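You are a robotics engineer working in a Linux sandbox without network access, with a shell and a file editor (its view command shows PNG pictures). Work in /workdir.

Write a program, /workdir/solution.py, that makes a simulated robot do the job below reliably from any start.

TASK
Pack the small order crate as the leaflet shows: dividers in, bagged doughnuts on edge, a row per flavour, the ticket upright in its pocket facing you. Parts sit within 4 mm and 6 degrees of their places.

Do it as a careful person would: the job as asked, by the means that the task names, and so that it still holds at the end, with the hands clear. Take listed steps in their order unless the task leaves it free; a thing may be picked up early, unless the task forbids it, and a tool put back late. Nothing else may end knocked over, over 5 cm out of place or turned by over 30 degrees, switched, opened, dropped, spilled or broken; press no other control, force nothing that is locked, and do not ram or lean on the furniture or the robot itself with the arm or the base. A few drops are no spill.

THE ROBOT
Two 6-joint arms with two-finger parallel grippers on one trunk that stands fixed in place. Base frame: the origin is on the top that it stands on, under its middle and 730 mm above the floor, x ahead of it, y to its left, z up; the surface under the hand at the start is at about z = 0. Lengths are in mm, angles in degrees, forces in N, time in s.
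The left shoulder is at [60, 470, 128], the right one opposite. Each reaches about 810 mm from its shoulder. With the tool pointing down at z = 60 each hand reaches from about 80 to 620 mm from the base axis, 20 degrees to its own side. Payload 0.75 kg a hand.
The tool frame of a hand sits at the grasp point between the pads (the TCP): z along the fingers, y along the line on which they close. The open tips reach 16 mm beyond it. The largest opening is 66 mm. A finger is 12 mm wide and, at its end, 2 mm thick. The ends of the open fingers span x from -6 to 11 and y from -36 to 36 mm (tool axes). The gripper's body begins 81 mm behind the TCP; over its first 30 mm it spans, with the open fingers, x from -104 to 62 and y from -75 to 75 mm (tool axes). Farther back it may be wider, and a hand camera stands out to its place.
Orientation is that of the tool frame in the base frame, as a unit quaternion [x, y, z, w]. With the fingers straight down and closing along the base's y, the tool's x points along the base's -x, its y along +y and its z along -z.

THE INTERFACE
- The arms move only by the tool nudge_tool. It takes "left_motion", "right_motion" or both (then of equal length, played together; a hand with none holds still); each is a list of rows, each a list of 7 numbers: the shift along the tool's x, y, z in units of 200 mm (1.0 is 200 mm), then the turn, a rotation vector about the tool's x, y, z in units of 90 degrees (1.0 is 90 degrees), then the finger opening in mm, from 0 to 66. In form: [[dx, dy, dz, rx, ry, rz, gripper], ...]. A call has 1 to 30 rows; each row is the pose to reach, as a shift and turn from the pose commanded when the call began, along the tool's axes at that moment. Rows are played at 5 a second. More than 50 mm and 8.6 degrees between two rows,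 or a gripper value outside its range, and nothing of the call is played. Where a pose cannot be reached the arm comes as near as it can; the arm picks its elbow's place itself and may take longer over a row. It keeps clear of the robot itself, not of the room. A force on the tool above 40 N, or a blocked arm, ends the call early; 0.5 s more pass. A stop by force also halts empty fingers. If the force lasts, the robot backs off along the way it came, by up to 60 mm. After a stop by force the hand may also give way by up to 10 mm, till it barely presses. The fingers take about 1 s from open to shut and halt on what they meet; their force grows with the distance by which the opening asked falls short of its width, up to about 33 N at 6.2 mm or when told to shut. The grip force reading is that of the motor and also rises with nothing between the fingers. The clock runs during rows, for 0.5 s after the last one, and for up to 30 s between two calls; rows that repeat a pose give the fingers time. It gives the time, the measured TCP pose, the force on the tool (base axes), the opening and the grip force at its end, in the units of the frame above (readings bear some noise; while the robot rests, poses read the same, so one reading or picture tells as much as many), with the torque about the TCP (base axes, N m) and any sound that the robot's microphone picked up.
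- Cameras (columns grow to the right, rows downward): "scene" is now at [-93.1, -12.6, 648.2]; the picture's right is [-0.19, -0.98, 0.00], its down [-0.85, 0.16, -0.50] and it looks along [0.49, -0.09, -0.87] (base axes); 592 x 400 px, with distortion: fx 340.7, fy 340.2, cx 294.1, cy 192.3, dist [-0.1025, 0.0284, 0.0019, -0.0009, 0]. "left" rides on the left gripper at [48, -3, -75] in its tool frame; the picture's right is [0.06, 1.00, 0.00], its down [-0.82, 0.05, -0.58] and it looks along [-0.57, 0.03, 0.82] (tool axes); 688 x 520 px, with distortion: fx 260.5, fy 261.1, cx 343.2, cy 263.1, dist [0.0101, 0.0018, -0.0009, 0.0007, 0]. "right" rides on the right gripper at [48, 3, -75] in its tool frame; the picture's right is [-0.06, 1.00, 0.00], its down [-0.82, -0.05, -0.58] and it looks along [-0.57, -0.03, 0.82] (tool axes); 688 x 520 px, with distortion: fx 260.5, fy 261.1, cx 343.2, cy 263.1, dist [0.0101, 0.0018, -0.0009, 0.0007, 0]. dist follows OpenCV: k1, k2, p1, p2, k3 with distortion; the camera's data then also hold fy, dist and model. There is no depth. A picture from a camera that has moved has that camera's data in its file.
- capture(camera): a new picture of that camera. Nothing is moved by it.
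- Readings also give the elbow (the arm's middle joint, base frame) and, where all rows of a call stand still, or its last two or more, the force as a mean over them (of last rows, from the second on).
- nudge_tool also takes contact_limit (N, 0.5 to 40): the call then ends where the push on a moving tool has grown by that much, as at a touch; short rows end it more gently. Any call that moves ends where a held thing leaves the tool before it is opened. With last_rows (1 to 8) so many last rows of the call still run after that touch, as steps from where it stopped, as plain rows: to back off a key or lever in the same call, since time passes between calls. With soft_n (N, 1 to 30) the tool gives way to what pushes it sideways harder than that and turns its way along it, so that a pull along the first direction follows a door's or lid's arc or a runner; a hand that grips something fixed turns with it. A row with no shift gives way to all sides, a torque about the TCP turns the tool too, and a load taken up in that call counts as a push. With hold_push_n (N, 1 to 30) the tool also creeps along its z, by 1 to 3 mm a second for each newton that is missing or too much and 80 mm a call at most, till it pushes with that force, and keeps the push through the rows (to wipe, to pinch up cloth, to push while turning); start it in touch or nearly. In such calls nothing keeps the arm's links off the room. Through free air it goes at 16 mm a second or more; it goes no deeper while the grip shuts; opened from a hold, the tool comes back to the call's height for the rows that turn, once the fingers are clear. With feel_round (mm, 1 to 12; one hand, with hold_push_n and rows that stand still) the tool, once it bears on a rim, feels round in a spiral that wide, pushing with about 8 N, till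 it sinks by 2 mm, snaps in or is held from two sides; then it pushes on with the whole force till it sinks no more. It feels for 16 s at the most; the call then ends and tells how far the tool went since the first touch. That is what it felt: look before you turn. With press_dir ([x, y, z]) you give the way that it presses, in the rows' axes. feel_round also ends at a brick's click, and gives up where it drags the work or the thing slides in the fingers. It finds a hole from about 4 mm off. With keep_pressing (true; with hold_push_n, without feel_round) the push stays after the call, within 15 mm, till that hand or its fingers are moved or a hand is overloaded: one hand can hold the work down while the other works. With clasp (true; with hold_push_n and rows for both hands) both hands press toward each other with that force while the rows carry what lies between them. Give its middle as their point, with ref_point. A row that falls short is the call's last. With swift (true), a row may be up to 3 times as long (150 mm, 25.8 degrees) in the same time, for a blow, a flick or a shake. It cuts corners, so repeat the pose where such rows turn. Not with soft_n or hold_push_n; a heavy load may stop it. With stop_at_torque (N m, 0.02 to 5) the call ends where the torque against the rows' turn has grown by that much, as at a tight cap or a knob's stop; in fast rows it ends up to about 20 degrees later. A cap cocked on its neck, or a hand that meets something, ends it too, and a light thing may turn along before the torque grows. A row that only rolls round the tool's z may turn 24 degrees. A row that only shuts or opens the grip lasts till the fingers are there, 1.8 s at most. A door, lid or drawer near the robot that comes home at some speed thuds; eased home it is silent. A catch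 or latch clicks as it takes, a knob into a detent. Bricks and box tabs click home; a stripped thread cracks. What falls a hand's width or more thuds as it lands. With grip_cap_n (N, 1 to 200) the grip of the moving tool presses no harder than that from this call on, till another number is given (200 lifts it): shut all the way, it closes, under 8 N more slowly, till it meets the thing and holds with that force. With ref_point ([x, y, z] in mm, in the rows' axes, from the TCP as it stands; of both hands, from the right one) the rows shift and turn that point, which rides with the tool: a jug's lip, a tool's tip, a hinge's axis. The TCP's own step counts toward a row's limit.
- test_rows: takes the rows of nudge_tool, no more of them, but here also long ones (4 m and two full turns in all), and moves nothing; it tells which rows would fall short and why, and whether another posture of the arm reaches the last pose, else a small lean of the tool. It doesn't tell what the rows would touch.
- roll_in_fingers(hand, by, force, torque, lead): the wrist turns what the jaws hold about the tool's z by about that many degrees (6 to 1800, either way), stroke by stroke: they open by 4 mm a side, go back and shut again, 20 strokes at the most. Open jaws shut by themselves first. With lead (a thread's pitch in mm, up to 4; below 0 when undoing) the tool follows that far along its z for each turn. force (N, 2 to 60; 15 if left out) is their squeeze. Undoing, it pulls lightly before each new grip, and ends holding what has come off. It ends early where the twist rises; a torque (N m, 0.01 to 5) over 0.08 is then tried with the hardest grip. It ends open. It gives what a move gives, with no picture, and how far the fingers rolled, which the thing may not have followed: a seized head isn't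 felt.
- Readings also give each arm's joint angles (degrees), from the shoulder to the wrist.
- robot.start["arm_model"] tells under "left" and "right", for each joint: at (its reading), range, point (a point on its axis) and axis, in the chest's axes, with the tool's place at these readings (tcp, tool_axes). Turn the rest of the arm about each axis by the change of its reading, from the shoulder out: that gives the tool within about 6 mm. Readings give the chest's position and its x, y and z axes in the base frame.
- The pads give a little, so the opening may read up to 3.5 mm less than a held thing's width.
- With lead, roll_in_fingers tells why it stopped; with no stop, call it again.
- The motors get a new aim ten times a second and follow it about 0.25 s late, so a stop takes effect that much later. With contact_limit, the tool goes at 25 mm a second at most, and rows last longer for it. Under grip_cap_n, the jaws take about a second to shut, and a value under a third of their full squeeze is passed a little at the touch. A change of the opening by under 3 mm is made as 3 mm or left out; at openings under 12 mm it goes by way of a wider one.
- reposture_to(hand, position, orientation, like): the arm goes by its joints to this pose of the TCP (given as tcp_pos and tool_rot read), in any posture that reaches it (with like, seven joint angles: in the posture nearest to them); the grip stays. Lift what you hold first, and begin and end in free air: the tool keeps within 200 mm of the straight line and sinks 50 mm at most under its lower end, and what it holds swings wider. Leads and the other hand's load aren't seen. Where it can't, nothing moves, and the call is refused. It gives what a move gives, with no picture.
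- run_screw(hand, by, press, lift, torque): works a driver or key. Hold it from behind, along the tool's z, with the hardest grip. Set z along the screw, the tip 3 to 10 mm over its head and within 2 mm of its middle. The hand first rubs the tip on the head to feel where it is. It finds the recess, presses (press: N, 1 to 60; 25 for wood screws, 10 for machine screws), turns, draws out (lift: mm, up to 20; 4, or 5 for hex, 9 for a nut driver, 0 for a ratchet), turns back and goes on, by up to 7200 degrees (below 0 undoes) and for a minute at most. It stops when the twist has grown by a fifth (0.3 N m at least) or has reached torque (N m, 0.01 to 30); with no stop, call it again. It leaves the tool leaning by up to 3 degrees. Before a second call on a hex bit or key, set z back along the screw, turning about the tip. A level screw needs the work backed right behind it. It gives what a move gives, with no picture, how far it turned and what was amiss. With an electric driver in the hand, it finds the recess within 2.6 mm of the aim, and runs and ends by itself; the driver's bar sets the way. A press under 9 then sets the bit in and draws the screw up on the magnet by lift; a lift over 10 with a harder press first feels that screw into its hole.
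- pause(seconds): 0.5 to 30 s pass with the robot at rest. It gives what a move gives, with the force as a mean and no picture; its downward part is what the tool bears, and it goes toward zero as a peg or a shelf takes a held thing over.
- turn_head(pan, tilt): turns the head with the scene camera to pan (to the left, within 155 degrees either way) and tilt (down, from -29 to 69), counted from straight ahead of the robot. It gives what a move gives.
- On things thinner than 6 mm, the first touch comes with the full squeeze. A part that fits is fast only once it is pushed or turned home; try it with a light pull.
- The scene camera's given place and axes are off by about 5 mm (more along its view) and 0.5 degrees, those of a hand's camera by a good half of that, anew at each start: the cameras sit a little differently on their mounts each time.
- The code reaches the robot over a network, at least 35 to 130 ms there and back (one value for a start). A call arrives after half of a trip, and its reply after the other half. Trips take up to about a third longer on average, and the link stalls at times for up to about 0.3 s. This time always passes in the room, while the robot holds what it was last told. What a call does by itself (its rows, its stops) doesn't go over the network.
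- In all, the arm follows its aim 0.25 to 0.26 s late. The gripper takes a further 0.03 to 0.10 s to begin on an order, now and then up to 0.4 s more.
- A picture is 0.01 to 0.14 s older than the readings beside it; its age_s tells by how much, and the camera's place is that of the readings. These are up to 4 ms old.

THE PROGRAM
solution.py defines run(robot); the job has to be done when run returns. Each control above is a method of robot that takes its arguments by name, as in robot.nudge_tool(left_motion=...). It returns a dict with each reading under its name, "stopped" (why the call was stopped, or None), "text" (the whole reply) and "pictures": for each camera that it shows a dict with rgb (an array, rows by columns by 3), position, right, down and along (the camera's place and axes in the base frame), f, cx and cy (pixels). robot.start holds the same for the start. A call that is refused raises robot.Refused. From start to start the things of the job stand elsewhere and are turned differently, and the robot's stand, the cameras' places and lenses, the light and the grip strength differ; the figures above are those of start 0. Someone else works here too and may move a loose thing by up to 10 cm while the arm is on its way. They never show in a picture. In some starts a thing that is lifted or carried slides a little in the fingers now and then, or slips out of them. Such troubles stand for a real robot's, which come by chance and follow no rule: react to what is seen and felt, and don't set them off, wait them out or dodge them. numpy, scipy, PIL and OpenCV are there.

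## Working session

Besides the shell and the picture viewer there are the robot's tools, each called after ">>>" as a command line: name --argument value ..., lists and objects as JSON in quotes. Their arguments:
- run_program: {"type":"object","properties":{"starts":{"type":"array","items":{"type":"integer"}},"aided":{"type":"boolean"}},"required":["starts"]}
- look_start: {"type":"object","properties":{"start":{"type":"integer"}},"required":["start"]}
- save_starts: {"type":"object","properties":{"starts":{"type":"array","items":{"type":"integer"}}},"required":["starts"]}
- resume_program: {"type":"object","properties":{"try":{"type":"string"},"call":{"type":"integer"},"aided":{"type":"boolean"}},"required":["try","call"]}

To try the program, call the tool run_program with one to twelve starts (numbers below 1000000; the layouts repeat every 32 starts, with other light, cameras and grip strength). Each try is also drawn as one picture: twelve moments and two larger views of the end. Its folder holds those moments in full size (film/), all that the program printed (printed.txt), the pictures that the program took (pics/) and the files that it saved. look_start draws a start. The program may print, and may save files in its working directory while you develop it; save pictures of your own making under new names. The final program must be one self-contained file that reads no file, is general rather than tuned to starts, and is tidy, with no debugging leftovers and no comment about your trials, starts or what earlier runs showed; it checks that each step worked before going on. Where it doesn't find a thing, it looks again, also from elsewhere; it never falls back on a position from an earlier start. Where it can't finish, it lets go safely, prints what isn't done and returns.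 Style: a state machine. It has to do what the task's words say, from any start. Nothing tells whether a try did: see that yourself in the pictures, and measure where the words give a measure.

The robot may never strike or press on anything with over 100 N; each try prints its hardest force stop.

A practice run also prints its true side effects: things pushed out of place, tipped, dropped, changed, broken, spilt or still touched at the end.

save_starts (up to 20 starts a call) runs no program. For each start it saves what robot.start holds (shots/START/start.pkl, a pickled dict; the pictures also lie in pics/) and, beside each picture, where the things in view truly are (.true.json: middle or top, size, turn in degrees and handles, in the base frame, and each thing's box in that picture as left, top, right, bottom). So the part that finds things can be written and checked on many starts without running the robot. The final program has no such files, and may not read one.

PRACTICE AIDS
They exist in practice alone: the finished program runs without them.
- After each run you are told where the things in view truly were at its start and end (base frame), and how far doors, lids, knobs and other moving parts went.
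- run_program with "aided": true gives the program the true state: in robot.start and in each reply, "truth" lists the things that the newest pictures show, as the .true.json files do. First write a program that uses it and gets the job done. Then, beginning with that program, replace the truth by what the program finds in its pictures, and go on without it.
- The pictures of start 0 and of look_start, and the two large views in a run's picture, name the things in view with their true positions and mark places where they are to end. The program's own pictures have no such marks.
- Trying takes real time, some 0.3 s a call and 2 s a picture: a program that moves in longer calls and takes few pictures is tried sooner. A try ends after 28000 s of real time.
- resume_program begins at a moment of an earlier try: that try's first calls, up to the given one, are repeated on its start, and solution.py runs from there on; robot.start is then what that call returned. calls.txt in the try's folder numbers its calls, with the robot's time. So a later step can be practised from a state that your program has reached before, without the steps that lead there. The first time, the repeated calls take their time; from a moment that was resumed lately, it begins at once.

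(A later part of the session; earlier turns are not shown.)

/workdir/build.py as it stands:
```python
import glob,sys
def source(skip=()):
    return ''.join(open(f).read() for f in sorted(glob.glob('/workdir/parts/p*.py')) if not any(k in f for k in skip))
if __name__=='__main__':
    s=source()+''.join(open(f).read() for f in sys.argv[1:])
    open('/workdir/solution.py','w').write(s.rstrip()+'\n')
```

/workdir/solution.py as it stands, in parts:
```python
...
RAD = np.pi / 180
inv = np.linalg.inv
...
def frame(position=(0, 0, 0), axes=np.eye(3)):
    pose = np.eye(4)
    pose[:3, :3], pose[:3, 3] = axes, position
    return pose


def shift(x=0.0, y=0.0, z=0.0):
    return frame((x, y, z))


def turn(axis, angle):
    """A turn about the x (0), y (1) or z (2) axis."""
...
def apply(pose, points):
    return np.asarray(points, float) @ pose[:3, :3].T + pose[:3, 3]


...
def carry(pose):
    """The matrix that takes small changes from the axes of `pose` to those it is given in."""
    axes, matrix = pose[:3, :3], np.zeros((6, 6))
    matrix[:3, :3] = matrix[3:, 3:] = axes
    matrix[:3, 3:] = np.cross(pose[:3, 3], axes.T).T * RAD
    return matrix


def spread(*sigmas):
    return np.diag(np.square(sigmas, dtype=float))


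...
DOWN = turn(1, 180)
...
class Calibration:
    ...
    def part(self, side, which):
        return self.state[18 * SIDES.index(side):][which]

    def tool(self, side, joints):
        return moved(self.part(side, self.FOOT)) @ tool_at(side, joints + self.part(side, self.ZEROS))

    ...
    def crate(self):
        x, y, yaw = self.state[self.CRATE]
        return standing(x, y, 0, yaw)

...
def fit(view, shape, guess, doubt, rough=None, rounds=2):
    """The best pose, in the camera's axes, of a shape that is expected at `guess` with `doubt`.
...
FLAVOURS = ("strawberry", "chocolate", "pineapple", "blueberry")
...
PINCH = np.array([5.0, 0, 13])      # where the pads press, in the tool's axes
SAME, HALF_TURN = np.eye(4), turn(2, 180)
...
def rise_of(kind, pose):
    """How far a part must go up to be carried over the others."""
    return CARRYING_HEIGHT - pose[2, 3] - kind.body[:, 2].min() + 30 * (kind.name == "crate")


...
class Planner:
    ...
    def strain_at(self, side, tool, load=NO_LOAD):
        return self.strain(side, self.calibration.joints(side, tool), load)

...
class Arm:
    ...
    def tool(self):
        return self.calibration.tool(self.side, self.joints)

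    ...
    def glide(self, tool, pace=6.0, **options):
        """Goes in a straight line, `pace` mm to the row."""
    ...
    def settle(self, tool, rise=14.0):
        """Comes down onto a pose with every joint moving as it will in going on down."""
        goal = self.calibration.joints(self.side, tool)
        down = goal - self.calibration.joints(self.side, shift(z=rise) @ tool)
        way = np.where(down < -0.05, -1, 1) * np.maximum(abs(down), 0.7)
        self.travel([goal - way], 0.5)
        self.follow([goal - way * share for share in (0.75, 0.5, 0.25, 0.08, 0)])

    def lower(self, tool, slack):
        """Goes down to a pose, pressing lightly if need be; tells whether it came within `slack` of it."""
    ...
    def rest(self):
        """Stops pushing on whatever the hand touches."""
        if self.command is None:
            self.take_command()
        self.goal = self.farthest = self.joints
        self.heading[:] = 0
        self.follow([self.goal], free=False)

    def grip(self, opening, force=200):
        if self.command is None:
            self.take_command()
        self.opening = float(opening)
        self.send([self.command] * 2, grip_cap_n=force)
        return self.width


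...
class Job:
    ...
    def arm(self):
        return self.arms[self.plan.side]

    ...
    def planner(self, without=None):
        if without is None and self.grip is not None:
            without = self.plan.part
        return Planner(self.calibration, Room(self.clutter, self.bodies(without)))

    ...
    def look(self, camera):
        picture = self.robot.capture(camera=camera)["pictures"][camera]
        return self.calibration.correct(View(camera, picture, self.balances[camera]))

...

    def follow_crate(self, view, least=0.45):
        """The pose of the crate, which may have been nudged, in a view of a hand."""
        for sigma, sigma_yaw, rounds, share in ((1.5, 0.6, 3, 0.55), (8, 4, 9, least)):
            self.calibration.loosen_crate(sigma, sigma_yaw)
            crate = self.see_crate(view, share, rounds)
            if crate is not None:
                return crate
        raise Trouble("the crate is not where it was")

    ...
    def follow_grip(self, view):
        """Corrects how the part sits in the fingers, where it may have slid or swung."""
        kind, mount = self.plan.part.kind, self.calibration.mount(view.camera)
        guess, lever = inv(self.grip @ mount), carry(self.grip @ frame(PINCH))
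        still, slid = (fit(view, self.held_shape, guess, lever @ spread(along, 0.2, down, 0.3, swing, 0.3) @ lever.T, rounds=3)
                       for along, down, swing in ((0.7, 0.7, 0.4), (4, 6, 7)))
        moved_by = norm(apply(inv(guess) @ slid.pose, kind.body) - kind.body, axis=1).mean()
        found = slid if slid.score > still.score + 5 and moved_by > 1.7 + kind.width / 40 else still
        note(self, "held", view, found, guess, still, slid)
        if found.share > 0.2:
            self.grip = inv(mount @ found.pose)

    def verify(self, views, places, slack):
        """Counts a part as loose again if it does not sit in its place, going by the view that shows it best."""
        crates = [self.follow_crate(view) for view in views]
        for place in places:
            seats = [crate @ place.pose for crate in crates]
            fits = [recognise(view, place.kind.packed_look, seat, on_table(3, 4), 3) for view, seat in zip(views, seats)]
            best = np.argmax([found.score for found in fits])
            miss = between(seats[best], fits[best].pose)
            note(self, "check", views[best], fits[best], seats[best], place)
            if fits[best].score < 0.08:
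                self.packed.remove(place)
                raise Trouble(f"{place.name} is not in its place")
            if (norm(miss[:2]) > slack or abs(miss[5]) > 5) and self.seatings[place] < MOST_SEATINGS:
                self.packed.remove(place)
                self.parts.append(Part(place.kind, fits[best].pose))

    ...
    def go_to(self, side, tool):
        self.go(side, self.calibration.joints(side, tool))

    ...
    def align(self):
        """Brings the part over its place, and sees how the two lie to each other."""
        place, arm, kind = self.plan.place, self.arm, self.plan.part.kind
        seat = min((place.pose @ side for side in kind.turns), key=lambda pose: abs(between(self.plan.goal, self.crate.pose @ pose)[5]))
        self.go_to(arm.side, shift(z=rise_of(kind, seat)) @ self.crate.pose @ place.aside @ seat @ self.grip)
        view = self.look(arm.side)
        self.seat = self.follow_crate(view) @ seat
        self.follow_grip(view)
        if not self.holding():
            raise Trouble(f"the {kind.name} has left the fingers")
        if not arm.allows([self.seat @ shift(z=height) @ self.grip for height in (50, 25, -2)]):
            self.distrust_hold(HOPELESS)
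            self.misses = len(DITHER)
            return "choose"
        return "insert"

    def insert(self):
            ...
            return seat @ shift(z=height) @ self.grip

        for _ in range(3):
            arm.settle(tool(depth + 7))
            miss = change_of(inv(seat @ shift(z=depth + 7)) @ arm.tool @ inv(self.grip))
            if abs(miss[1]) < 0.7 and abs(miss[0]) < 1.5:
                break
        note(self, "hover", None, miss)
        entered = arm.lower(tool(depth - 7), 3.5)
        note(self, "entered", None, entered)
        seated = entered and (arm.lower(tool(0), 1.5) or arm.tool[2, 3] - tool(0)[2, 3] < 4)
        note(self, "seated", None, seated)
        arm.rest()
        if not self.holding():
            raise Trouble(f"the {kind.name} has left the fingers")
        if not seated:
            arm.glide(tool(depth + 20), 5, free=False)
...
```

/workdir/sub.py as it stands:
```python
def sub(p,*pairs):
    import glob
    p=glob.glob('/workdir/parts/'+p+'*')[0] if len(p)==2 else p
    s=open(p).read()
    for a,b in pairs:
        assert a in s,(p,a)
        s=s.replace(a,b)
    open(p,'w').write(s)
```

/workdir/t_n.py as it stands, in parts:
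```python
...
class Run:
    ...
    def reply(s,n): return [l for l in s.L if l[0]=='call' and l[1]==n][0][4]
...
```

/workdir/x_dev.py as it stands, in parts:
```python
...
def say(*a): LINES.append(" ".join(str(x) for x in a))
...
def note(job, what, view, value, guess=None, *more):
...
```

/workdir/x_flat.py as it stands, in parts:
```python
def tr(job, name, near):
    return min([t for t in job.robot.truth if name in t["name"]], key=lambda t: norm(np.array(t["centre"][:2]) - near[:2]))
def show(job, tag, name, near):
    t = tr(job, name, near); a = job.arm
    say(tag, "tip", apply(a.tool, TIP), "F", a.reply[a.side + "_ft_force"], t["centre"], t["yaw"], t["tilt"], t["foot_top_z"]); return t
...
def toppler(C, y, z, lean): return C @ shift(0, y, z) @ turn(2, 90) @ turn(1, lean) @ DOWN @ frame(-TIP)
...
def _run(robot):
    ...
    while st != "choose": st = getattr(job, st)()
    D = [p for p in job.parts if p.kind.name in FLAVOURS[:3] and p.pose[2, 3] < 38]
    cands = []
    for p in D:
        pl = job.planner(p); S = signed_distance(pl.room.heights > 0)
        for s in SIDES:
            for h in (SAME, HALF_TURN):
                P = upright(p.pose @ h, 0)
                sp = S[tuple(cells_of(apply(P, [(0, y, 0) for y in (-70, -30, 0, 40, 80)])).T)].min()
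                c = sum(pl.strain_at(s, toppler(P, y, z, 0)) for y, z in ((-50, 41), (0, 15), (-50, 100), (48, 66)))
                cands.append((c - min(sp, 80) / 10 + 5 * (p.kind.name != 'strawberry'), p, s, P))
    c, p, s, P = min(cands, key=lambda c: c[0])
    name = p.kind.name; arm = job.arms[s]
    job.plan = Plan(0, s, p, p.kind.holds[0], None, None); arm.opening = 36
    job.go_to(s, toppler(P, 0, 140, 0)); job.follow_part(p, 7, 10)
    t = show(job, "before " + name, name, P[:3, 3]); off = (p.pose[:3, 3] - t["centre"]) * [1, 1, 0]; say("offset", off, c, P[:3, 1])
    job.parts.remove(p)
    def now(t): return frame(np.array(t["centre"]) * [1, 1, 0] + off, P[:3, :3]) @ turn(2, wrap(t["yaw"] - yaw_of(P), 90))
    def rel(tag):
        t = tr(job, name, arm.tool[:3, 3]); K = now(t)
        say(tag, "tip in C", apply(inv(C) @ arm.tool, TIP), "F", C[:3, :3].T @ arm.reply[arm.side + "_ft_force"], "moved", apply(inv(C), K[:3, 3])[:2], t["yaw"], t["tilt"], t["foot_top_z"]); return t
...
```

```bash
cd /workdir && cat runs/023_start2/notes.txt | tail -n +30 | cut -c1-170
```

```text
[26] part 0.44 score 0.42 [-5.2 -5.9  0.   0.   0.  12.1] true-err [-6.4 -1.7  0.  -0.9] tilt 0
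before strawberry tip [447.3 331.8 141.6] F [3.8, -1.7, 1.2] [449.0, 333.0, 36.0] -73.0 0 [0.0, 72.0]
offset [ 3.4 -5.6  0. ] 0.75 [1.  0.1 0. ]
knocked tip [454.9 327.8 109.5] F [-0.2, -0.1, -2.3] [449.0, 333.0, 36.0] -73.0 0 [0.0, 72.0]
TRIAL 18 3
  reply nudge_tool {'left_still pressing with': 3}
row 0 tip in C [ 1.6 22.  40.9] F [0.4 0.4 1.1] moved [-0.8 -6. ] -73.0 0 [0.0, 72.0]
  reply nudge_tool {'left_still pressing with': 3}
row 6 tip in C [-0.5 31.  26.1] F [-2.6 -3.7  0.3] moved [-0.8 -6. ] -73.0 0 [0.0, 72.0]
  reply nudge_tool {'left_still pressing with': 3}
row 12 tip in C [-0.8 43.4 14.2] F [-1.7 -3.6  0.3] moved [-0.8 -6. ] -73.0 0 [0.0, 72.0]
  reply nudge_tool {'left_still pressing with': 3}
row 18 tip in C [-0.6 56.3  2.4] F [-2.9 -3.2  0.6] moved [-0.8 -6. ] -73.0 0 [0.0, 72.0]
away tip in C [-0.3 82.2  8.2] F [-2.1 -4.1  0.2] moved [-0.8 -6. ] -73.0 0 [0.0, 72.0]
after tip in C [-0.7 82.7 96.6] F [-0.5 -0.2 -1.9] moved [-0.8 -6. ] -73.0 0 [0.0, 72.0]
knocked tip [448.3 328.  108.5] F [-0.1, -0.4, -2.5] [443.0, 332.0, 36.0] -74.0 0 [0.0, 72.0]
TRIAL 14 5
  reply nudge_tool {'left_still pressing with': 5}
row 0 tip in C [ 4.8 15.4 72. ] F [-2.5 -2.5  5.6] moved [ 5.1 -0.4] -71.0 3 [-1.0, 74.0]
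  reply nudge_tool {'left_still pressing with': 5}
row 6 tip in C [ 3.8 30.9 69.3] F [-1.3 -2.2  3.7] moved [4.1 7.1] -71.0 16 [-2.0, 79.0]
  reply nudge_tool {'left_still pressing with': 5}
row 12 tip in C [ 2.5 41.  53.8] F [-1.3 -3.8  0.5] moved [ 0.4 19.6] -71.0 90 [0.0, 41.0]
  reply nudge_tool {'left_still pressing with': 5}
row 18 tip in C [ 2.3 54.4 36. ] F [-1.1 -3.3 -0.5] moved [ 0.4 19.6] -71.0 90 [0.0, 41.0]
  reply nudge_tool {'left_still pressing with': 5}
row 24 tip in C [ 1.7 65.6 19.9] F [-2.4 -2.9  0.9] moved [ 0.  14.6] -76.0 90 [0.0, 41.0]
away tip in C [ 4.5 88.5 21.8] F [-1.8 -4.8 -0.2] moved [ 0.  14.6] -76.0 90 [0.0, 41.0]
after tip in C [  7.6  86.3 111.9] F [-0.  -1.6 -2.3] moved [ 0.  14.6] -76.0 90 [0.0, 41.0]
TRIAL 18 7
  reply nudge_tool {'left_still pressing with': 7}
row 0 tip in C [ 0.8 19.7 40.8] F [-1.1 -1.4  7.6] moved [-0.5  2.2] -77.0 94 [-1.0, 44.0]
  reply nudge_tool {'left_still pressing with': 7}
row 6 tip in C [ 1.1 33.4 40.1] F [-2.2 -2.3  6.7] moved [ 0.7 11.2] -77.0 112 [-6.0, 60.0]
  reply nudge_tool {'left_still pressing with': 7}
row 12 tip in C [ 0.8 42.8 28.3] F [-0.8 -3.6 -0.1] moved [-1.4 -9.9] -80.0 90 [0.0, 41.0]
  reply nudge_tool {'left_still pressing with': 7}
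row 18 tip in C [ 0.4 54.9  9.2] F [-2.4 -3.3 -0.1] moved [-1.4 -9.9] -80.0 90 [0.0, 41.0]
away tip in C [ 2.5 80.1 12.1] F [-1.8 -3.6 -0.5] moved [-1.4 -9.9] -80.0 90 [0.0, 41.0]
after tip in C [  3.6  80.1 101.3] F [-0.5 -0.3 -1.6] moved [-1.4 -9.9] -80.0 90 [0.0, 41.0]
TRIAL 10 5
  reply nudge_tool {'left_still pressing with': 5}
row 0 tip in C [ 0.9 12.2 40.8] F [ 0.2 -1.   3. ] moved [1.3 1.8] -80.0 90 [0.0, 41.0]
  reply nudge_tool {'left_still pressing with': 5}
row 6 tip in C [ 1.9 26.  41.1] F [-2.1 -4.5  6.9] moved [ 2.8 15.8] -80.0 92 [-1.0, 43.0]
  reply nudge_tool {'left_still pressing with': 5}
row 12 tip in C [ 2.1 41.2 41.3] F [-1.  -5.2  5.8] moved [ 2.3 30.1] -80.0 92 [-1.0, 44.0]
  reply nudge_tool {'left_still pressing with': 5}
row 18 tip in C [ 1.8 56.9 40.9] F [-2.  -5.8  6.5] moved [ 2.1 46.3] -80.0 92 [-1.0, 43.0]
  reply nudge_tool {'left_still pressing with': 5}
row 24 tip in C [ 2.1 69.5 41. ] F [-2.1 -5.8  6. ] moved [ 2.2 58.5] -80.0 92 [-1.0, 44.0]
away tip in C [ 2.  94.8 46.3] F [-1.9 -5.  -0.5] moved [ 2.2 58.5] -80.0 90 [0.0, 41.0]
after tip in C [  1.9  93.7 137.2] F [-0.3 -0.1 -1.6] moved [ 2.2 58.5] -80.0 90 [0.0, 41.0]
```

```bash
cd /workdir
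python - <<'E'
s=open('x_flat.py').read()
a=s.index("    def rel(tag):")
s=s[:a]+'''    TIPA = np.array([7.6, 33, 16.5])
    def rel(tag):
        t = tr(job, name, arm.tool[:3, 3]); K = now(t)
        say(tag, "A", apply(inv(C) @ arm.tool, TIPA * [1, sg, 1]), "F", C[:3, :3].T @ arm.reply[arm.side + "_ft_force"], "w", arm.width, "moved", apply(inv(C), K[:3, 3])[:2], t["centre"][2], t["yaw"], t["tilt"]); return t
    for roll, r0, fwd, zb, cap in ((28, 19, 18, 2, 8), (24, 21, 14, 2, 8), (28, 25, 5, 1, 8), (20, 20, 20, 3, 8)):
        C = now(t); arm.opening = 16
        if t["foot_top_z"][1] > 60:
            arm.glide(shift(z=30) @ arm.tool, 8); job.go_to(s, toppler(C, 35, 120, 0))
            for y, z in ((35, 66), (-12, 66), (-12, 110)): arm.glide(toppler(C, y, z, 0), 4)
            job.look(s); t = show(job, "knocked", name, C[:3, 3]); C = now(t)
        say("TRIAL", roll, r0, fwd, zb, cap)
        def at(y, z, sg, roll=roll): return C @ shift(0, y, z) @ turn(0, roll) @ DOWN @ turn(2, 90 - 90 * sg) @ frame(-TIPA * [1, sg, 1])
        sg = min((1, -1), key=lambda sg: job.planner().strain_at(s, at(r0, 41, sg)) + job.planner().strain_at(s, at(r0, 41, sg, -40)))
        arm.opening = 66
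        job.go_to(s, at(r0, 110, sg)); job.look(s)
        arm.settle(at(r0, 48, sg)); arm.glide(at(r0, 38, sg), 2, free=False); t = rel("press")
        ze = zb + 66 * np.sin(roll * RAD)
        arm.glide(at(r0 + fwd / 2, (38 + ze) / 2, sg), 2, free=False); t = rel("half")
        arm.glide(at(r0 + fwd, ze, sg), 2, free=False); t = rel("in")
        arm.grip(0, cap); t = rel("shut"); job.look(s)
        arm.glide(shift(z=30) @ arm.tool, 4, free=False); t = rel("lifted"); job.look(s)
        if arm.width > 35:
            K = frame(np.array(t["centre"]) + off, C[:3, :3]); G = inv(K) @ arm.tool; a = 180 - t["tilt"] if t["tilt"] > 90 else t["tilt"]
            job.go_to(s, K @ turn(0, -a) @ G); t = rel("turned"); job.look(s)
            arm.lower(shift(z=36 - t["centre"][2] - 1) @ arm.tool, 2); arm.rest(); t = rel("down")
            arm.grip(66); t = rel("open")
            arm.glide(arm.tool @ shift(z=-60), 4); t = rel("back")
        arm.glide(shift(z=50) @ arm.tool, 8); t = rel("after")
'''
s=s.replace("for y, z in ((-50, 41), (0, 15), (-50, 100), (48, 66)))","for y, z in ((-50, 41), (0, 15), (-50, 100), (48, 66)))")
open('x_flat.py','w').write(s)
E
python build.py x_dev.py x_flat.py && python -c "import ast;ast.parse(open('solution.py').read())"
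```

```text
(no output)
```

>>> run_program --starts '[2]' --aided true

```text
start 2: the program ran to its end; ended at 106 s after 33 calls; force stops 0; side effects: none; picture: runs/024_start2/film.png
truly, at the start (base frame, mm): small order crate middle [332.0, -70.0, 37.0], turned -90.0 degrees; sealed strawberry doughnut middle [271.0, 135.0, 40.0], turned -90.0 degrees; sealed strawberry doughnut middle [449.0, 333.0, 36.0], turned -73.0 degrees; sealed strawberry doughnut middle [158.0, -27.0, 36.0], turned 91.0 degrees; sealed chocolate doughnut middle [217.0, 349.0, 36.0], turned -54.0 degrees; sealed chocolate doughnut middle [143.0, 179.0, 36.0], turned -136.0 degrees; sealed chocolate doughnut middle [195.0, -384.0, 36.0], turned -150.0 degrees; sealed pineapple doughnut middle [563.0, 194.0, 36.0], turned 13.0 degrees; sealed pineapple doughnut middle [139.0, -264.0, 36.0], turned 44.0 degrees; sealed pineapple doughnut middle [466.0, -257.0, 36.0], turned -78.0 degrees; crate divider middle [302.0, -476.0, 46.0], turned -91.0 degrees; crate divider middle [301.0, -516.0, 46.0], turned -91.0 degrees; order ticket middle [302.0, 357.0, 39.0], turned -79.0 degrees; sealed blueberry doughnut middle [328.0, 135.0, 40.0], turned -90.0 degrees; sealed blueberry doughnut middle [385.0, -359.0, 40.0], turned -90.0 degrees; ribbed steel tray middle [328.0, 177.0, 8.0], turned -90.0 degrees
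truly, at the end (base frame, mm): small order crate middle [332.0, -70.0, 37.0], turned -90.0 degrees; sealed strawberry doughnut middle [271.0, 135.0, 40.0], turned -90.0 degrees; sealed strawberry doughnut middle [522.0, 355.0, 21.0], turned -73.0 degrees; sealed strawberry doughnut middle [158.0, -27.0, 36.0], turned 91.0 degrees; sealed chocolate doughnut middle [217.0, 349.0, 36.0], turned -54.0 degrees; sealed chocolate doughnut middle [143.0, 179.0, 36.0], turned -136.0 degrees; sealed chocolate doughnut middle [195.0, -384.0, 36.0], turned -150.0 degrees; sealed pineapple doughnut middle [563.0, 194.0, 36.0], turned 13.0 degrees; sealed pineapple doughnut middle [139.0, -264.0, 36.0], turned 44.0 degrees; sealed pineapple doughnut middle [466.0, -257.0, 36.0], turned -78.0 degrees; crate divider middle [302.0, -476.0, 46.0], turned -91.0 degrees; crate divider middle [301.0, -516.0, 46.0], turned -91.0 degrees; order ticket middle [302.0, 357.0, 39.0], turned -79.0 degrees; piston middle [448.0, 500.0, 62.0], turned -90.0 degrees; ticket holder middle [302.0, 357.0, 12.0], turned -79.0 degrees; piston holder middle [448.0, 500.0, 11.0], turned -90.0 degrees
^^^^^^^^^^^^^^^^^^^^
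  File "solution.py", line 1120, in travel
    self.follow(np.array([np.interp(marks, lengths, angles) for angles in postures.T]).T)
    ~~~~~~~~~~~^^^^^^^^^^^^^^^^^^^^^^^^^^^^^^^^^^^^^^^^^^^^^^^^^^^^^^^^^^^^^^^^^^^^^^^^^^
  File "solution.py", line 1097, in follow
    raise Trouble(f"the {self.side} arm cannot reach there")
<run_path>.Trouble: the left arm cannot reach there

448.3/1 365.5/1 120.4/1 134.9/0 167.3/0 280.2/46 310.5/46 347.6/46 172.9/46 172.4/12 131.6/12 446.7/11
cpu 29
```

```bash
cd /workdir && cat runs/024_start2/notes.txt | tail -n +30 | cut -c1-170
```

```text
[27] part 0.54 score 0.53 [-4.3 -4.   0.   0.   0.  -0.6] true-err [-5.9 -3.6  0.   0.9] tilt 0
before strawberry tip [450.3 329.9 140.2] F [4.3, -2.2, 0.6] [449.0, 333.0, 36.0] -73.0 0 [0.0, 72.0]
offset [ 5.2 -4.6  0. ] 1.149999976158142 [-0.9 -0.3  0. ]
knocked tip [466.1 332.2 109. ] F [0.0, -0.3, -2.1] [522.0, 355.0, 21.0] -73.0 90 [0.0, 41.0]
TRIAL 28 19 18 2 8
~~~~~~^^^^^^^^^^^^^^^^^^^^^^^^^^^^^^^^^^^^^^^^^^^
  File "solution.py", line 1379, in go
    arm.travel(self.planner().route(arm.side, arm.goal, end, self.load if arm.side == self.plan.side else NO_LOAD))
    ~~~~~~~~~~^^^^^^^^^^^^^^^^^^^^^^^^^^^^^^^^^^^^^^^^^^^^^^^^^^^^^^^^^^^^^^^^^^^^^^^^^^^^^^^^^^^^^^^^^^^^^^^^^^^^^
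  File "solution.py", line 1120, in travel
    self.follow(np.array([np.interp(marks, lengths, angles) for angles in postures.T]).T)
    ~~~~~~~~~~~^^^^^^^^^^^^^^^^^^^^^^^^^^^^^^^^^^^^^^^^^^^^^^^^^^^^^^^^^^^^^^^^^^^^^^^^^^
  File "solution.py", line 1097, in follow
    raise Trouble(f"the {self.side} arm cannot reach there")
<run_path>.Trouble: the left arm cannot reach there
```

```bash
cd /workdir && python - <<'E'
s=open('x_flat.py').read()
s=s.replace("cands.append((c - min(sp, 80) / 10 + 5 * (p.kind.name != 'strawberry'), p, s, P))",
"""c += min(sum(pl.strain_at(s, P @ shift(0, y, z) @ turn(0, roll) @ DOWN @ spin) for y, z, roll in ((-85, 35, 28), (-85, 110, 28), (-60, 70, -40))) for spin in (SAME, HALF_TURN))
                cands.append((c - min(sp, 80) / 10, p, s, P))""")
s=s.replace("for y in (-70, -30, 0, 40, 80)","for y in (-120, -70, -30, 0)")
open('x_flat.py','w').write(s)
E
python build.py x_dev.py x_flat.py && python -c "import ast;ast.parse(open('solution.py').read())"
```

```text
(no output)
```

>>> run_program --starts '[2]' --aided true

```text
start 2: the program ran to its end; ended at 142 s after 48 calls; force stops 0; side effects: oc chocolate is still touched; picture: runs/025_start2/film.png
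truly, at the start (base frame, mm): small order crate middle [332.0, -70.0, 37.0], turned -90.0 degrees; sealed strawberry doughnut middle [271.0, 135.0, 40.0], turned -90.0 degrees; sealed strawberry doughnut middle [449.0, 333.0, 36.0], turned -73.0 degrees; sealed strawberry doughnut middle [158.0, -27.0, 36.0], turned 91.0 degrees; sealed chocolate doughnut middle [217.0, 349.0, 36.0], turned -54.0 degrees; sealed chocolate doughnut middle [143.0, 179.0, 36.0], turned -136.0 degrees; sealed chocolate doughnut middle [195.0, -384.0, 36.0], turned -150.0 degrees; sealed pineapple doughnut middle [563.0, 194.0, 36.0], turned 13.0 degrees; sealed pineapple doughnut middle [139.0, -264.0, 36.0], turned 44.0 degrees; sealed pineapple doughnut middle [466.0, -257.0, 36.0], turned -78.0 degrees; crate divider middle [302.0, -476.0, 46.0], turned -91.0 degrees; crate divider middle [301.0, -516.0, 46.0], turned -91.0 degrees; order ticket middle [302.0, 357.0, 39.0], turned -79.0 degrees; sealed blueberry doughnut middle [328.0, 135.0, 40.0], turned -90.0 degrees; sealed blueberry doughnut middle [385.0, -359.0, 40.0], turned -90.0 degrees; ribbed steel tray middle [328.0, 177.0, 8.0], turned -90.0 degrees
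truly, at the end (base frame, mm): small order crate middle [332.0, -70.0, 37.0], turned -90.0 degrees; sealed strawberry doughnut middle [271.0, 135.0, 40.0], turned -90.0 degrees; sealed strawberry doughnut middle [449.0, 333.0, 36.0], turned -73.0 degrees; sealed strawberry doughnut middle [158.0, -27.0, 36.0], turned 91.0 degrees; sealed chocolate doughnut middle [245.0, 375.0, 38.0], turned -49.0 degrees; sealed chocolate doughnut middle [143.0, 179.0, 36.0], turned -136.0 degrees; sealed chocolate doughnut middle [195.0, -384.0, 36.0], turned -150.0 degrees; sealed pineapple doughnut middle [563.0, 194.0, 36.0], turned 13.0 degrees; sealed pineapple doughnut middle [139.0, -264.0, 36.0], turned 44.0 degrees; sealed pineapple doughnut middle [466.0, -257.0, 36.0], turned -78.0 degrees; crate divider middle [302.0, -476.0, 46.0], turned -91.0 degrees; crate divider middle [301.0, -516.0, 46.0], turned -91.0 degrees; order ticket middle [313.0, 355.0, 39.0], turned -86.0 degrees; ticket holder middle [312.0, 355.0, 12.0], turned -86.0 degrees; plunger knob middle [316.0, 500.0, 15.0], turned -90.0 degrees; return spring middle [378.0, 500.0, 15.0], turned -90.0 degrees
^^^^^^^^^^^^^^^
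  File "solution.py", line 1107, in follow
    self.send(poses, **options)
    ~~~~~~~~~^^^^^^^^^^^^^^^^^^
  File "solution.py", line 1090, in send
    raise Stopped(f"the {self.side} arm was stopped ({'; '.join(reasons)})")
<run_path>.Stopped: the left arm was stopped (stopped: stopped in row 1 (left hand): the held thing left the tool; the commanded pose is now the measured one)

448.3/1 365.5/1 120.4/1 134.9/0 167.3/0 280.2/46 310.5/46 347.6/46 172.9/46 172.4/12 131.6/12 441.9/4
cpu 38
```

```bash
cd /workdir && cat runs/025_start2/notes.txt | tail -n +30 | cut -c1-170
```

```text
[27] part 0.68 score 0.67 [-3.9 -6.5  0.   0.   0.  -0.8] true-err [-3.3 -4.   0.   0.4] tilt 0
before chocolate tip [215.5 347.  140.6] F [2.1, -2.6, 1.0] [217.0, 349.0, 36.0] -54.0 0 [0.0, 72.0]
offset [ 5.2 -0.3  0. ] 0.75 [-0.8 -0.6  0. ]
knocked tip [232.5 356.8 110.1] F [0.4, 0.3, -2.0] [250.0, 379.0, 25.0] -49.0 76 [-7.0, 57.0]
TRIAL 28 19 18 2 8
press A [-3.7 19.8 42.2] F [-0.1  1.  15. ] w 66.0 moved [-0.8  0.7] 26.0 -48.0 73
half A [-3.8 27.5 40.3] F [-4.5 -1.4  7.5] w 66.0 moved [-1.1  4.9] 28.0 -48.0 60
in A [-1.3 34.9 34.4] F [-1.8 -2.2 -0.9] w 65.6 moved [-0.8  0.7] 26.0 -49.0 74
shut A [-1.4 36.2 34.1] F [-2.9 -1.8  0. ] w 56.8 moved [0. 0.] 28.0 -49.0 62
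lifted A [-0.  35.6 64.9] F [-0.5 -0.7 -3.3] w 55.2 moved [0.7 0.8] 57.0 -49.0 57
turned A [-1.6 27.6 32.4] F [ 0.2 -0.5  1.9] w 55.2 moved [0.4 5. ] 56.0 -49.0 1
  reply nudge_tool {'stopped in row 1 (left hand)': 'the held thing left the tool; the commanded pose is now the measured one'}
ion.py", line 1763, in _run
    arm.lower(shift(z=36 - t["centre"][2] - 1) @ arm.tool, 2); arm.rest(); t = rel("down")
                                                               ~~~~~~~~^^
  File "solution.py", line 1161, in rest
    self.follow([self.goal], free=False)
    ~~~~~~~~~~~^^^^^^^^^^^^^^^^^^^^^^^^^
  File "solution.py", line 1107, in follow
    self.send(poses, **options)
    ~~~~~~~~~^^^^^^^^^^^^^^^^^^
  File "solution.py", line 1090, in send
    raise Stopped(f"the {self.side} arm was stopped ({'; '.join(reasons)})")
<run_path>.Stopped: the left arm was stopped (stopped: stopped in row 1 (left hand): the held thing left the tool; the commanded pose is now the measured one)
```

```bash
cd /workdir
cp x_flat.py x_flat_pinch.py
python - <<'E'
from sub import sub
sub('p8',
('''        self.go_to(arm.side, shift(z=rise_of(kind, seat)) @ self.crate.pose @ place.aside @ seat @ self.grip)
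''','''        aside, over = (shift(z=rise_of(kind, seat)) @ self.crate.pose @ step @ seat @ self.grip for step in (place.aside, SAME))
        self.go_to(arm.side, aside if self.planner().strain_at(arm.side, aside, self.load) < 5 else over)
'''),
('def follow_crate(self, view, least=0.45)','def follow_crate(self, view, least=0.38)'),
('''        guess, lever = inv(self.grip @ mount), carry(self.grip @ frame(PINCH))
        still, slid = (fit(view, self.held_shape, guess, lever @ spread(along, 0.2, down, 0.3, swing, 0.3) @ lever.T, rounds=3)
                       for along, down, swing in ((0.7, 0.7, 0.4), (4, 6, 7)))
''','''        guess, pinch = inv(self.grip @ mount), self.grip @ frame(PINCH)

        def fitted(swung, along, down, swing):
            doubt = carry(pinch) @ spread(along, 0.2, down, 0.3, swing, 0.3) @ carry(pinch).T
            return fit(view, self.held_shape, guess @ pinch @ turn(1, swung) @ inv(pinch), doubt, rounds=3)

        still = fitted(0, 0.7, 0.7, 0.4)
        slid = max((fitted(swung, 4, 6, 7) for swung in ((0,) if still.share > 0.2 else (0, -20, 20))), key=lambda f: f.score)
'''),
('''    def verify(self, views, places, slack):''','''    def has_entered(self, depth):
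        """Whether both ends of the held part are so far inside their place; one may have caught on the rim and swung."""
        place, kind = self.plan.place, self.plan.part.kind
        if kind.name not in FLAVOURS:
            self.follow_grip(self.look(self.plan.side))
        feet = apply(place.pose @ inv(self.seat) @ self.arm.tool @ inv(self.grip), kind.body[kind.body[:, 2] < 0])
        note(self, "feet", None, feet[::2, 2] - place.mouth)
        return feet[:, 2].max() < place.mouth - depth

    def verify(self, views, places, slack):'''),
('entered = arm.lower(tool(depth - 7), 3.5)','entered = arm.lower(tool(depth - 12), 5) and self.has_entered(4)'),
)
E
python build.py x_dev.py && python -c "import ast;ast.parse(open('solution.py').read())"
```

```text
(no output)
```

>>> run_program --starts '[10,4,5,11,13,15]' --aided true

```text
start 10: the program ran to its end; ended at 832 s after 401 calls; force stops 0; side effects: none; picture: runs/026_start10/film.png
truly, at the start (base frame, mm): small order crate middle [303.0, -48.0, 37.0], turned -178.0 degrees; sealed strawberry doughnut middle [115.0, -44.0, 36.0], turned 81.0 degrees; sealed strawberry doughnut middle [450.0, 238.0, 36.0], turned 4.0 degrees; sealed strawberry doughnut middle [419.0, -232.0, 36.0], turned -108.0 degrees; sealed chocolate doughnut middle [171.0, 347.0, 36.0], turned 121.0 degrees; sealed chocolate doughnut middle [70.0, 218.0, 36.0], turned -75.0 degrees; sealed chocolate doughnut middle [12.0, -291.0, 36.0], turned 57.0 degrees; sealed pineapple doughnut middle [408.0, 391.0, 36.0], turned 178.0 degrees; sealed pineapple doughnut middle [221.0, -225.0, 40.0], turned -90.0 degrees; sealed pineapple doughnut middle [383.0, -529.0, 36.0], turned 162.0 degrees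; crate divider middle [275.0, -393.0, 46.0], turned -90.0 degrees; crate divider middle [274.0, -433.0, 46.0], turned -90.0 degrees; order ticket middle [248.0, 382.0, 39.0], turned -90.0 degrees; piston middle [398.0, 550.0, 62.0], turned -90.0 degrees; sealed blueberry doughnut middle [335.0, -309.0, 40.0], turned -90.0 degrees; divider holder middle [275.0, -413.0, 13.0], turned -90.0 degrees
truly, at the end (base frame, mm): small order crate middle [304.0, -21.0, 37.0], turned -90.0 degrees; sealed strawberry doughnut middle [302.0, 62.0, 40.0], turned -89.0 degrees; sealed strawberry doughnut middle [359.0, 63.0, 40.0], turned -90.0 degrees; sealed strawberry doughnut middle [243.0, 62.0, 40.0], turned -90.0 degrees; sealed chocolate doughnut middle [301.0, -22.0, 40.0], turned -90.0 degrees; sealed chocolate doughnut middle [244.0, -21.0, 40.0], turned -90.0 degrees; sealed chocolate doughnut middle [358.0, -24.0, 40.0], turned -90.0 degrees; sealed pineapple doughnut middle [242.0, -103.0, 40.0], turned 91.0 degrees; sealed pineapple doughnut middle [358.0, -104.0, 40.0], turned 89.0 degrees; sealed pineapple doughnut middle [300.0, -102.0, 40.0], turned -90.0 degrees; crate divider middle [300.0, -63.0, 42.0], turned -90.0 degrees; crate divider middle [300.0, 21.0, 42.0], turned -90.0 degrees; order ticket middle [398.0, -21.0, 79.0], turned -90.0 degrees; sealed blueberry doughnut middle [335.0, -309.0, 40.0], turned -90.0 degrees; divider holder middle [275.0, -414.0, 13.0], turned -90.0 degrees; ticket holder middle [248.0, 382.0, 12.0], turned -91.0 degrees
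[273] TROUBLE grasp: the right arm was stopped (stopped: stopped in row 6 (right hand): the held thing left the to
The crate is packed.
1.0/0 1.0/0 0.9/0 1.7/1 1.9/0 0.9/0 1.3/0 3.1/0 1.9/1 2.2/0 0.9/1 1.1/0
cpu 103

start 4: the program ran to its end; ended at 819 s after 408 calls; force stops 0; side effects: none; picture: runs/026_start4/film.png
truly, at the start (base frame, mm): small order crate middle [369.0, -141.0, 37.0], turned 174.0 degrees; sealed strawberry doughnut middle [108.0, -65.0, 36.0], turned 22.0 degrees; sealed strawberry doughnut middle [499.0, 102.0, 36.0], turned -117.0 degrees; sealed strawberry doughnut middle [354.0, -331.0, 40.0], turned -79.0 degrees; sealed chocolate doughnut middle [156.0, 40.0, 36.0], turned 176.0 degrees; sealed chocolate doughnut middle [160.0, -174.0, 36.0], turned 63.0 degrees; sealed chocolate doughnut middle [133.0, -313.0, 36.0], turned 98.0 degrees; sealed pineapple doughnut middle [358.0, 265.0, 36.0], turned 71.0 degrees; sealed pineapple doughnut middle [298.0, -342.0, 40.0], turned -79.0 degrees; sealed pineapple doughnut middle [370.0, -414.0, 40.0], turned -79.0 degrees; crate divider middle [243.0, -545.0, 46.0], turned -64.0 degrees; crate divider middle [260.0, -581.0, 46.0], turned -64.0 degrees; order ticket middle [275.0, 260.0, 39.0], turned -98.0 degrees; pump barrel middle [448.0, 480.0, 38.0], turned -90.0 degrees; piston middle [448.0, 400.0, 62.0], turned -90.0 degrees; sealed blueberry doughnut middle [426.0, -403.0, 40.0], turned -79.0 degrees
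truly, at the end (base frame, mm): small order crate middle [298.0, -144.0, 37.0], turned -91.0 degrees; sealed strawberry doughnut middle [353.0, -61.0, 40.0], turned -90.0 degrees; sealed strawberry doughnut middle [239.0, -60.0, 40.0], turned -90.0 degrees; sealed strawberry doughnut middle [296.0, -59.0, 40.0], turned 89.0 degrees; sealed chocolate doughnut middle [295.0, -143.0, 40.0], turned 89.0 degrees; sealed chocolate doughnut middle [237.0, -141.0, 40.0], turned -91.0 degrees; sealed chocolate doughnut middle [352.0, -144.0, 40.0], turned -91.0 degrees; sealed pineapple doughnut middle [351.0, -227.0, 40.0], turned -90.0 degrees; sealed pineapple doughnut middle [234.0, -227.0, 40.0], turned 89.0 degrees; sealed pineapple doughnut middle [293.0, -226.0, 40.0], turned 89.0 degrees; crate divider middle [293.0, -186.0, 42.0], turned -91.0 degrees; crate divider middle [295.0, -102.0, 42.0], turned -91.0 degrees; order ticket middle [392.0, -145.0, 79.0], turned -91.0 degrees; sealed blueberry doughnut middle [426.0, -403.0, 40.0], turned -79.0 degrees; return spring middle [378.0, 400.0, 15.0], turned -90.0 degrees; plunger knob middle [316.0, 400.0, 15.0], turned -90.0 degrees
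The crate is packed.
0.9/0 1.2/0 0.7/1 2.1/0 1.2/1 2.1/0 1.3/0 1.3/0 2.4/0 1.2/0 1.5/1 1.3/2
cpu 84

start 5: the program ran to its end; ended at 838 s after 415 calls; force stops 0; side effects: none; picture: runs/026_start5/film.png
truly, at the start (base frame, mm): small order crate middle [337.0, -84.0, 37.0], turned 84.0 degrees; sealed strawberry doughnut middle [390.0, 172.0, 40.0], turned 83.0 degrees; sealed strawberry doughnut middle [83.0, 161.0, 36.0], turned 62.0 degrees; sealed strawberry doughnut middle [85.0, -305.0, 36.0], turned -73.0 degrees; sealed chocolate doughnut middle [271.0, 219.0, 40.0], turned -90.0 degrees; sealed chocolate doughnut middle [480.0, 190.0, 36.0], turned 16.0 degrees; sealed chocolate doughnut middle [349.0, -361.0, 40.0], turned -91.0 degrees; sealed pineapple doughnut middle [293.0, 419.0, 36.0], turned 22.0 degrees; sealed pineapple doughnut middle [350.0, -277.0, 40.0], turned -91.0 degrees; sealed pineapple doughnut middle [121.0, -168.0, 36.0], turned -29.0 degrees; crate divider middle [322.0, -484.0, 46.0], turned -106.0 degrees; crate divider middle [311.0, -523.0, 46.0], turned -106.0 degrees; order ticket middle [398.0, 344.0, 39.0], turned -92.0 degrees; piston middle [448.0, 500.0, 62.0], turned -90.0 degrees; return spring middle [378.0, 500.0, 15.0], turned -90.0 degrees; plunger knob middle [316.0, 500.0, 15.0], turned -90.0 degrees
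truly, at the end (base frame, mm): small order crate middle [294.0, -58.0, 37.0], turned -89.0 degrees; sealed strawberry doughnut middle [345.0, 27.0, 40.0], turned -89.0 degrees; sealed strawberry doughnut middle [231.0, 23.0, 40.0], turned -89.0 degrees; sealed strawberry doughnut middle [289.0, 25.0, 40.0], turned 92.0 degrees; sealed chocolate doughnut middle [233.0, -58.0, 40.0], turned 91.0 degrees; sealed chocolate doughnut middle [289.0, -59.0, 40.0], turned 91.0 degrees; sealed chocolate doughnut middle [348.0, -57.0, 40.0], turned 91.0 degrees; sealed pineapple doughnut middle [235.0, -143.0, 40.0], turned -88.0 degrees; sealed pineapple doughnut middle [349.0, -140.0, 40.0], turned 91.0 degrees; sealed pineapple doughnut middle [292.0, -141.0, 40.0], turned 91.0 degrees; crate divider middle [289.0, -17.0, 42.0], turned 91.0 degrees; crate divider middle [291.0, -99.0, 42.0], turned 91.0 degrees; order ticket middle [388.0, -56.0, 79.0], turned -89.0 degrees; sealed blueberry doughnut middle [463.0, -363.0, 40.0], turned -91.0 degrees; divider holder middle [317.0, -503.0, 13.0], turned -106.0 degrees; ticket holder middle [399.0, 344.0, 12.0], turned -92.0 degrees
The crate is packed.
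1.1/0 0.9/0 1.6/0 0.7/1 1.7/0 1.4/0 1.9/0 0.9/0 1.2/1 0.7/0 0.7/0 1.1/0
cpu 84

start 11: the program ran to its end; ended at 919 s after 391 calls; force stops 0; side effects: none; picture: runs/026_start11/film.png
truly, at the start (base frame, mm): small order crate middle [335.0, -58.0, 37.0], turned -89.0 degrees; sealed strawberry doughnut middle [116.0, 13.0, 36.0], turned -58.0 degrees; sealed strawberry doughnut middle [478.0, 146.0, 36.0], turned 107.0 degrees; sealed strawberry doughnut middle [171.0, -245.0, 36.0], turned 8.0 degrees; sealed chocolate doughnut middle [201.0, 331.0, 36.0], turned -88.0 degrees; sealed chocolate doughnut middle [138.0, 146.0, 36.0], turned 56.0 degrees; sealed chocolate doughnut middle [336.0, -350.0, 40.0], turned -87.0 degrees; sealed pineapple doughnut middle [558.0, 263.0, 36.0], turned 168.0 degrees; sealed pineapple doughnut middle [331.0, -266.0, 40.0], turned -87.0 degrees; sealed pineapple doughnut middle [132.0, -87.0, 36.0], turned 174.0 degrees; crate divider middle [330.0, -467.0, 46.0], turned -61.0 degrees; crate divider middle [350.0, -502.0, 46.0], turned -61.0 degrees; order ticket middle [342.0, 320.0, 39.0], turned -89.0 degrees; sealed blueberry doughnut middle [328.0, 135.0, 40.0], turned -90.0 degrees; ribbed steel tray middle [328.0, 177.0, 8.0], turned -90.0 degrees; sealed blueberry doughnut middle [450.0, -343.0, 40.0], turned -87.0 degrees
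truly, at the end (base frame, mm): small order crate middle [336.0, -57.0, 37.0], turned -89.0 degrees; sealed strawberry doughnut middle [389.0, 27.0, 40.0], turned 91.0 degrees; sealed strawberry doughnut middle [333.0, 24.0, 40.0], turned -89.0 degrees; sealed strawberry doughnut middle [276.0, 26.0, 40.0], turned 91.0 degrees; sealed chocolate doughnut middle [30.0, 114.0, 21.0], turned -102.0 degrees; sealed chocolate doughnut middle [277.0, -57.0, 40.0], turned -89.0 degrees; sealed chocolate doughnut middle [391.0, -54.0, 40.0], turned 90.0 degrees; sealed pineapple doughnut middle [558.0, 263.0, 36.0], turned 168.0 degrees; sealed pineapple doughnut middle [331.0, -266.0, 40.0], turned -87.0 degrees; sealed pineapple doughnut middle [132.0, -87.0, 36.0], turned 174.0 degrees; crate divider middle [333.0, -98.0, 42.0], turned -89.0 degrees; crate divider middle [332.0, -15.0, 42.0], turned -89.0 degrees; order ticket middle [342.0, 320.0, 39.0], turned -89.0 degrees; piston middle [448.0, 500.0, 62.0], turned -90.0 degrees; pump barrel middle [448.0, 580.0, 38.0], turned -90.0 degrees; return spring middle [378.0, 500.0, 15.0], turned -90.0 degrees
[241] TROUBLE grasp: the left arm was stopped (stopped: stopped in row 7 (left hand): the held thing left the tool
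[252] TROUBLE choose: no chocolate is in sight
[297] TROUBLE choose: no chocolate is in sight
[344] TROUBLE choose: no chocolate is in sight
[391] TROUBLE choose: no chocolate is in sight
^^^^^^^^^^^^^^^^
SystemError: dev limit

0.9/0 0.9/0 2.3/0 2.8/0 1.2/0 2.0/0 55.5/0 2.7/1 136.1/2 126.0/2 140.4/2 387.8/0
cpu 220

start 13: the program ran to its end; ended at 859 s after 400 calls; force stops 0; side effects: none; picture: runs/026_start13/film.png
truly, at the start (base frame, mm): small order crate middle [367.0, -66.0, 37.0], turned -89.0 degrees; sealed strawberry doughnut middle [170.0, 59.0, 36.0], turned -117.0 degrees; sealed strawberry doughnut middle [139.0, 147.0, 36.0], turned -164.0 degrees; sealed strawberry doughnut middle [455.0, -565.0, 36.0], turned 89.0 degrees; sealed chocolate doughnut middle [135.0, -72.0, 36.0], turned 105.0 degrees; sealed chocolate doughnut middle [467.0, 111.0, 36.0], turned -20.0 degrees; sealed chocolate doughnut middle [88.0, -223.0, 36.0], turned 28.0 degrees; sealed pineapple doughnut middle [306.0, 345.0, 36.0], turned 138.0 degrees; sealed pineapple doughnut middle [324.0, -345.0, 40.0], turned -81.0 degrees; sealed pineapple doughnut middle [466.0, -391.0, 36.0], turned 75.0 degrees; crate divider middle [271.0, -458.0, 46.0], turned -85.0 degrees; crate divider middle [274.0, -498.0, 46.0], turned -85.0 degrees; order ticket middle [408.0, 375.0, 39.0], turned -81.0 degrees; sealed blueberry doughnut middle [385.0, -359.0, 40.0], turned -90.0 degrees; sealed blueberry doughnut middle [328.0, 135.0, 40.0], turned -90.0 degrees; ribbed steel tray middle [328.0, -317.0, 8.0], turned -90.0 degrees
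truly, at the end (base frame, mm): small order crate middle [368.0, -67.0, 37.0], turned -89.0 degrees; sealed strawberry doughnut middle [421.0, 16.0, 40.0], turned -89.0 degrees; sealed strawberry doughnut middle [363.0, 14.0, 40.0], turned -89.0 degrees; sealed strawberry doughnut middle [305.0, 15.0, 40.0], turned -89.0 degrees; sealed chocolate doughnut middle [364.0, -67.0, 40.0], turned -89.0 degrees; sealed chocolate doughnut middle [306.0, -69.0, 40.0], turned -89.0 degrees; sealed chocolate doughnut middle [422.0, -65.0, 40.0], turned -89.0 degrees; sealed pineapple doughnut middle [309.0, -150.0, 40.0], turned -89.0 degrees; sealed pineapple doughnut middle [365.0, -151.0, 40.0], turned 90.0 degrees; sealed pineapple doughnut middle [423.0, -149.0, 40.0], turned -89.0 degrees; crate divider middle [363.0, -25.0, 42.0], turned -89.0 degrees; crate divider middle [365.0, -109.0, 42.0], turned 91.0 degrees; order ticket middle [463.0, -66.0, 79.0], turned -89.0 degrees; sealed blueberry doughnut middle [385.0, -359.0, 40.0], turned -90.0 degrees; ticket holder middle [409.0, 375.0, 12.0], turned -81.0 degrees; divider holder middle [272.0, -479.0, 13.0], turned -85.0 degrees
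The crate is packed.
1.2/0 0.9/0 1.3/0 2.1/0 1.5/0 1.9/0 0.9/0 1.4/0 1.3/0 1.5/1 0.7/0 0.7/0
cpu 81

start 15: the program ran to its end; ended at 713 s after 361 calls; force stops 0; side effects: none; picture: runs/026_start15/film.png
truly, at the start (base frame, mm): small order crate middle [332.0, -70.0, 37.0], turned -90.0 degrees; sealed strawberry doughnut middle [152.0, -96.0, 36.0], turned 151.0 degrees; sealed strawberry doughnut middle [420.0, 307.0, 36.0], turned 47.0 degrees; sealed strawberry doughnut middle [235.0, -266.0, 40.0], turned -95.0 degrees; sealed chocolate doughnut middle [157.0, 141.0, 36.0], turned 49.0 degrees; sealed chocolate doughnut middle [151.0, 347.0, 36.0], turned -92.0 degrees; sealed chocolate doughnut middle [400.0, -308.0, 36.0], turned -176.0 degrees; sealed pineapple doughnut middle [174.0, 248.0, 36.0], turned 94.0 degrees; sealed pineapple doughnut middle [168.0, -327.0, 40.0], turned 89.0 degrees; sealed pineapple doughnut middle [475.0, -97.0, 36.0], turned 90.0 degrees; crate divider middle [348.0, -447.0, 46.0], turned -99.0 degrees; crate divider middle [342.0, -487.0, 46.0], turned -99.0 degrees; order ticket middle [314.0, 365.0, 39.0], turned -80.0 degrees; sealed blueberry doughnut middle [328.0, 135.0, 40.0], turned -90.0 degrees; divider holder middle [345.0, -467.0, 13.0], turned -99.0 degrees; ribbed steel tray middle [328.0, 177.0, 8.0], turned -90.0 degrees
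truly, at the end (base frame, mm): small order crate middle [332.0, -70.0, 37.0], turned -90.0 degrees; sealed strawberry doughnut middle [272.0, 13.0, 40.0], turned 90.0 degrees; sealed strawberry doughnut middle [385.0, 12.0, 40.0], turned -91.0 degrees; sealed strawberry doughnut middle [328.0, 13.0, 40.0], turned -90.0 degrees; sealed chocolate doughnut middle [329.0, -70.0, 40.0], turned -91.0 degrees; sealed chocolate doughnut middle [272.0, -70.0, 40.0], turned 89.0 degrees; sealed chocolate doughnut middle [385.0, -70.0, 40.0], turned 90.0 degrees; sealed pineapple doughnut middle [272.0, -154.0, 40.0], turned 90.0 degrees; sealed pineapple doughnut middle [328.0, -153.0, 40.0], turned -91.0 degrees; sealed pineapple doughnut middle [385.0, -152.0, 40.0], turned -91.0 degrees; crate divider middle [328.0, -111.0, 42.0], turned -90.0 degrees; crate divider middle [328.0, -28.0, 42.0], turned -90.0 degrees; order ticket middle [426.0, -70.0, 79.0], turned -90.0 degrees; divider holder middle [345.0, -467.0, 13.0], turned -99.0 degrees; sealed blueberry doughnut middle [284.0, -355.0, 40.0], turned -95.0 degrees; ticket holder middle [315.0, 365.0, 12.0], turned -80.0 degrees
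The crate is packed.
1.0/0 1.0/0 0.9/0 0.9/0 1.3/1 0.9/1 0.9/1 0.9/0 1.3/0 0.9/1 1.3/1 1.1/0
cpu 78
```

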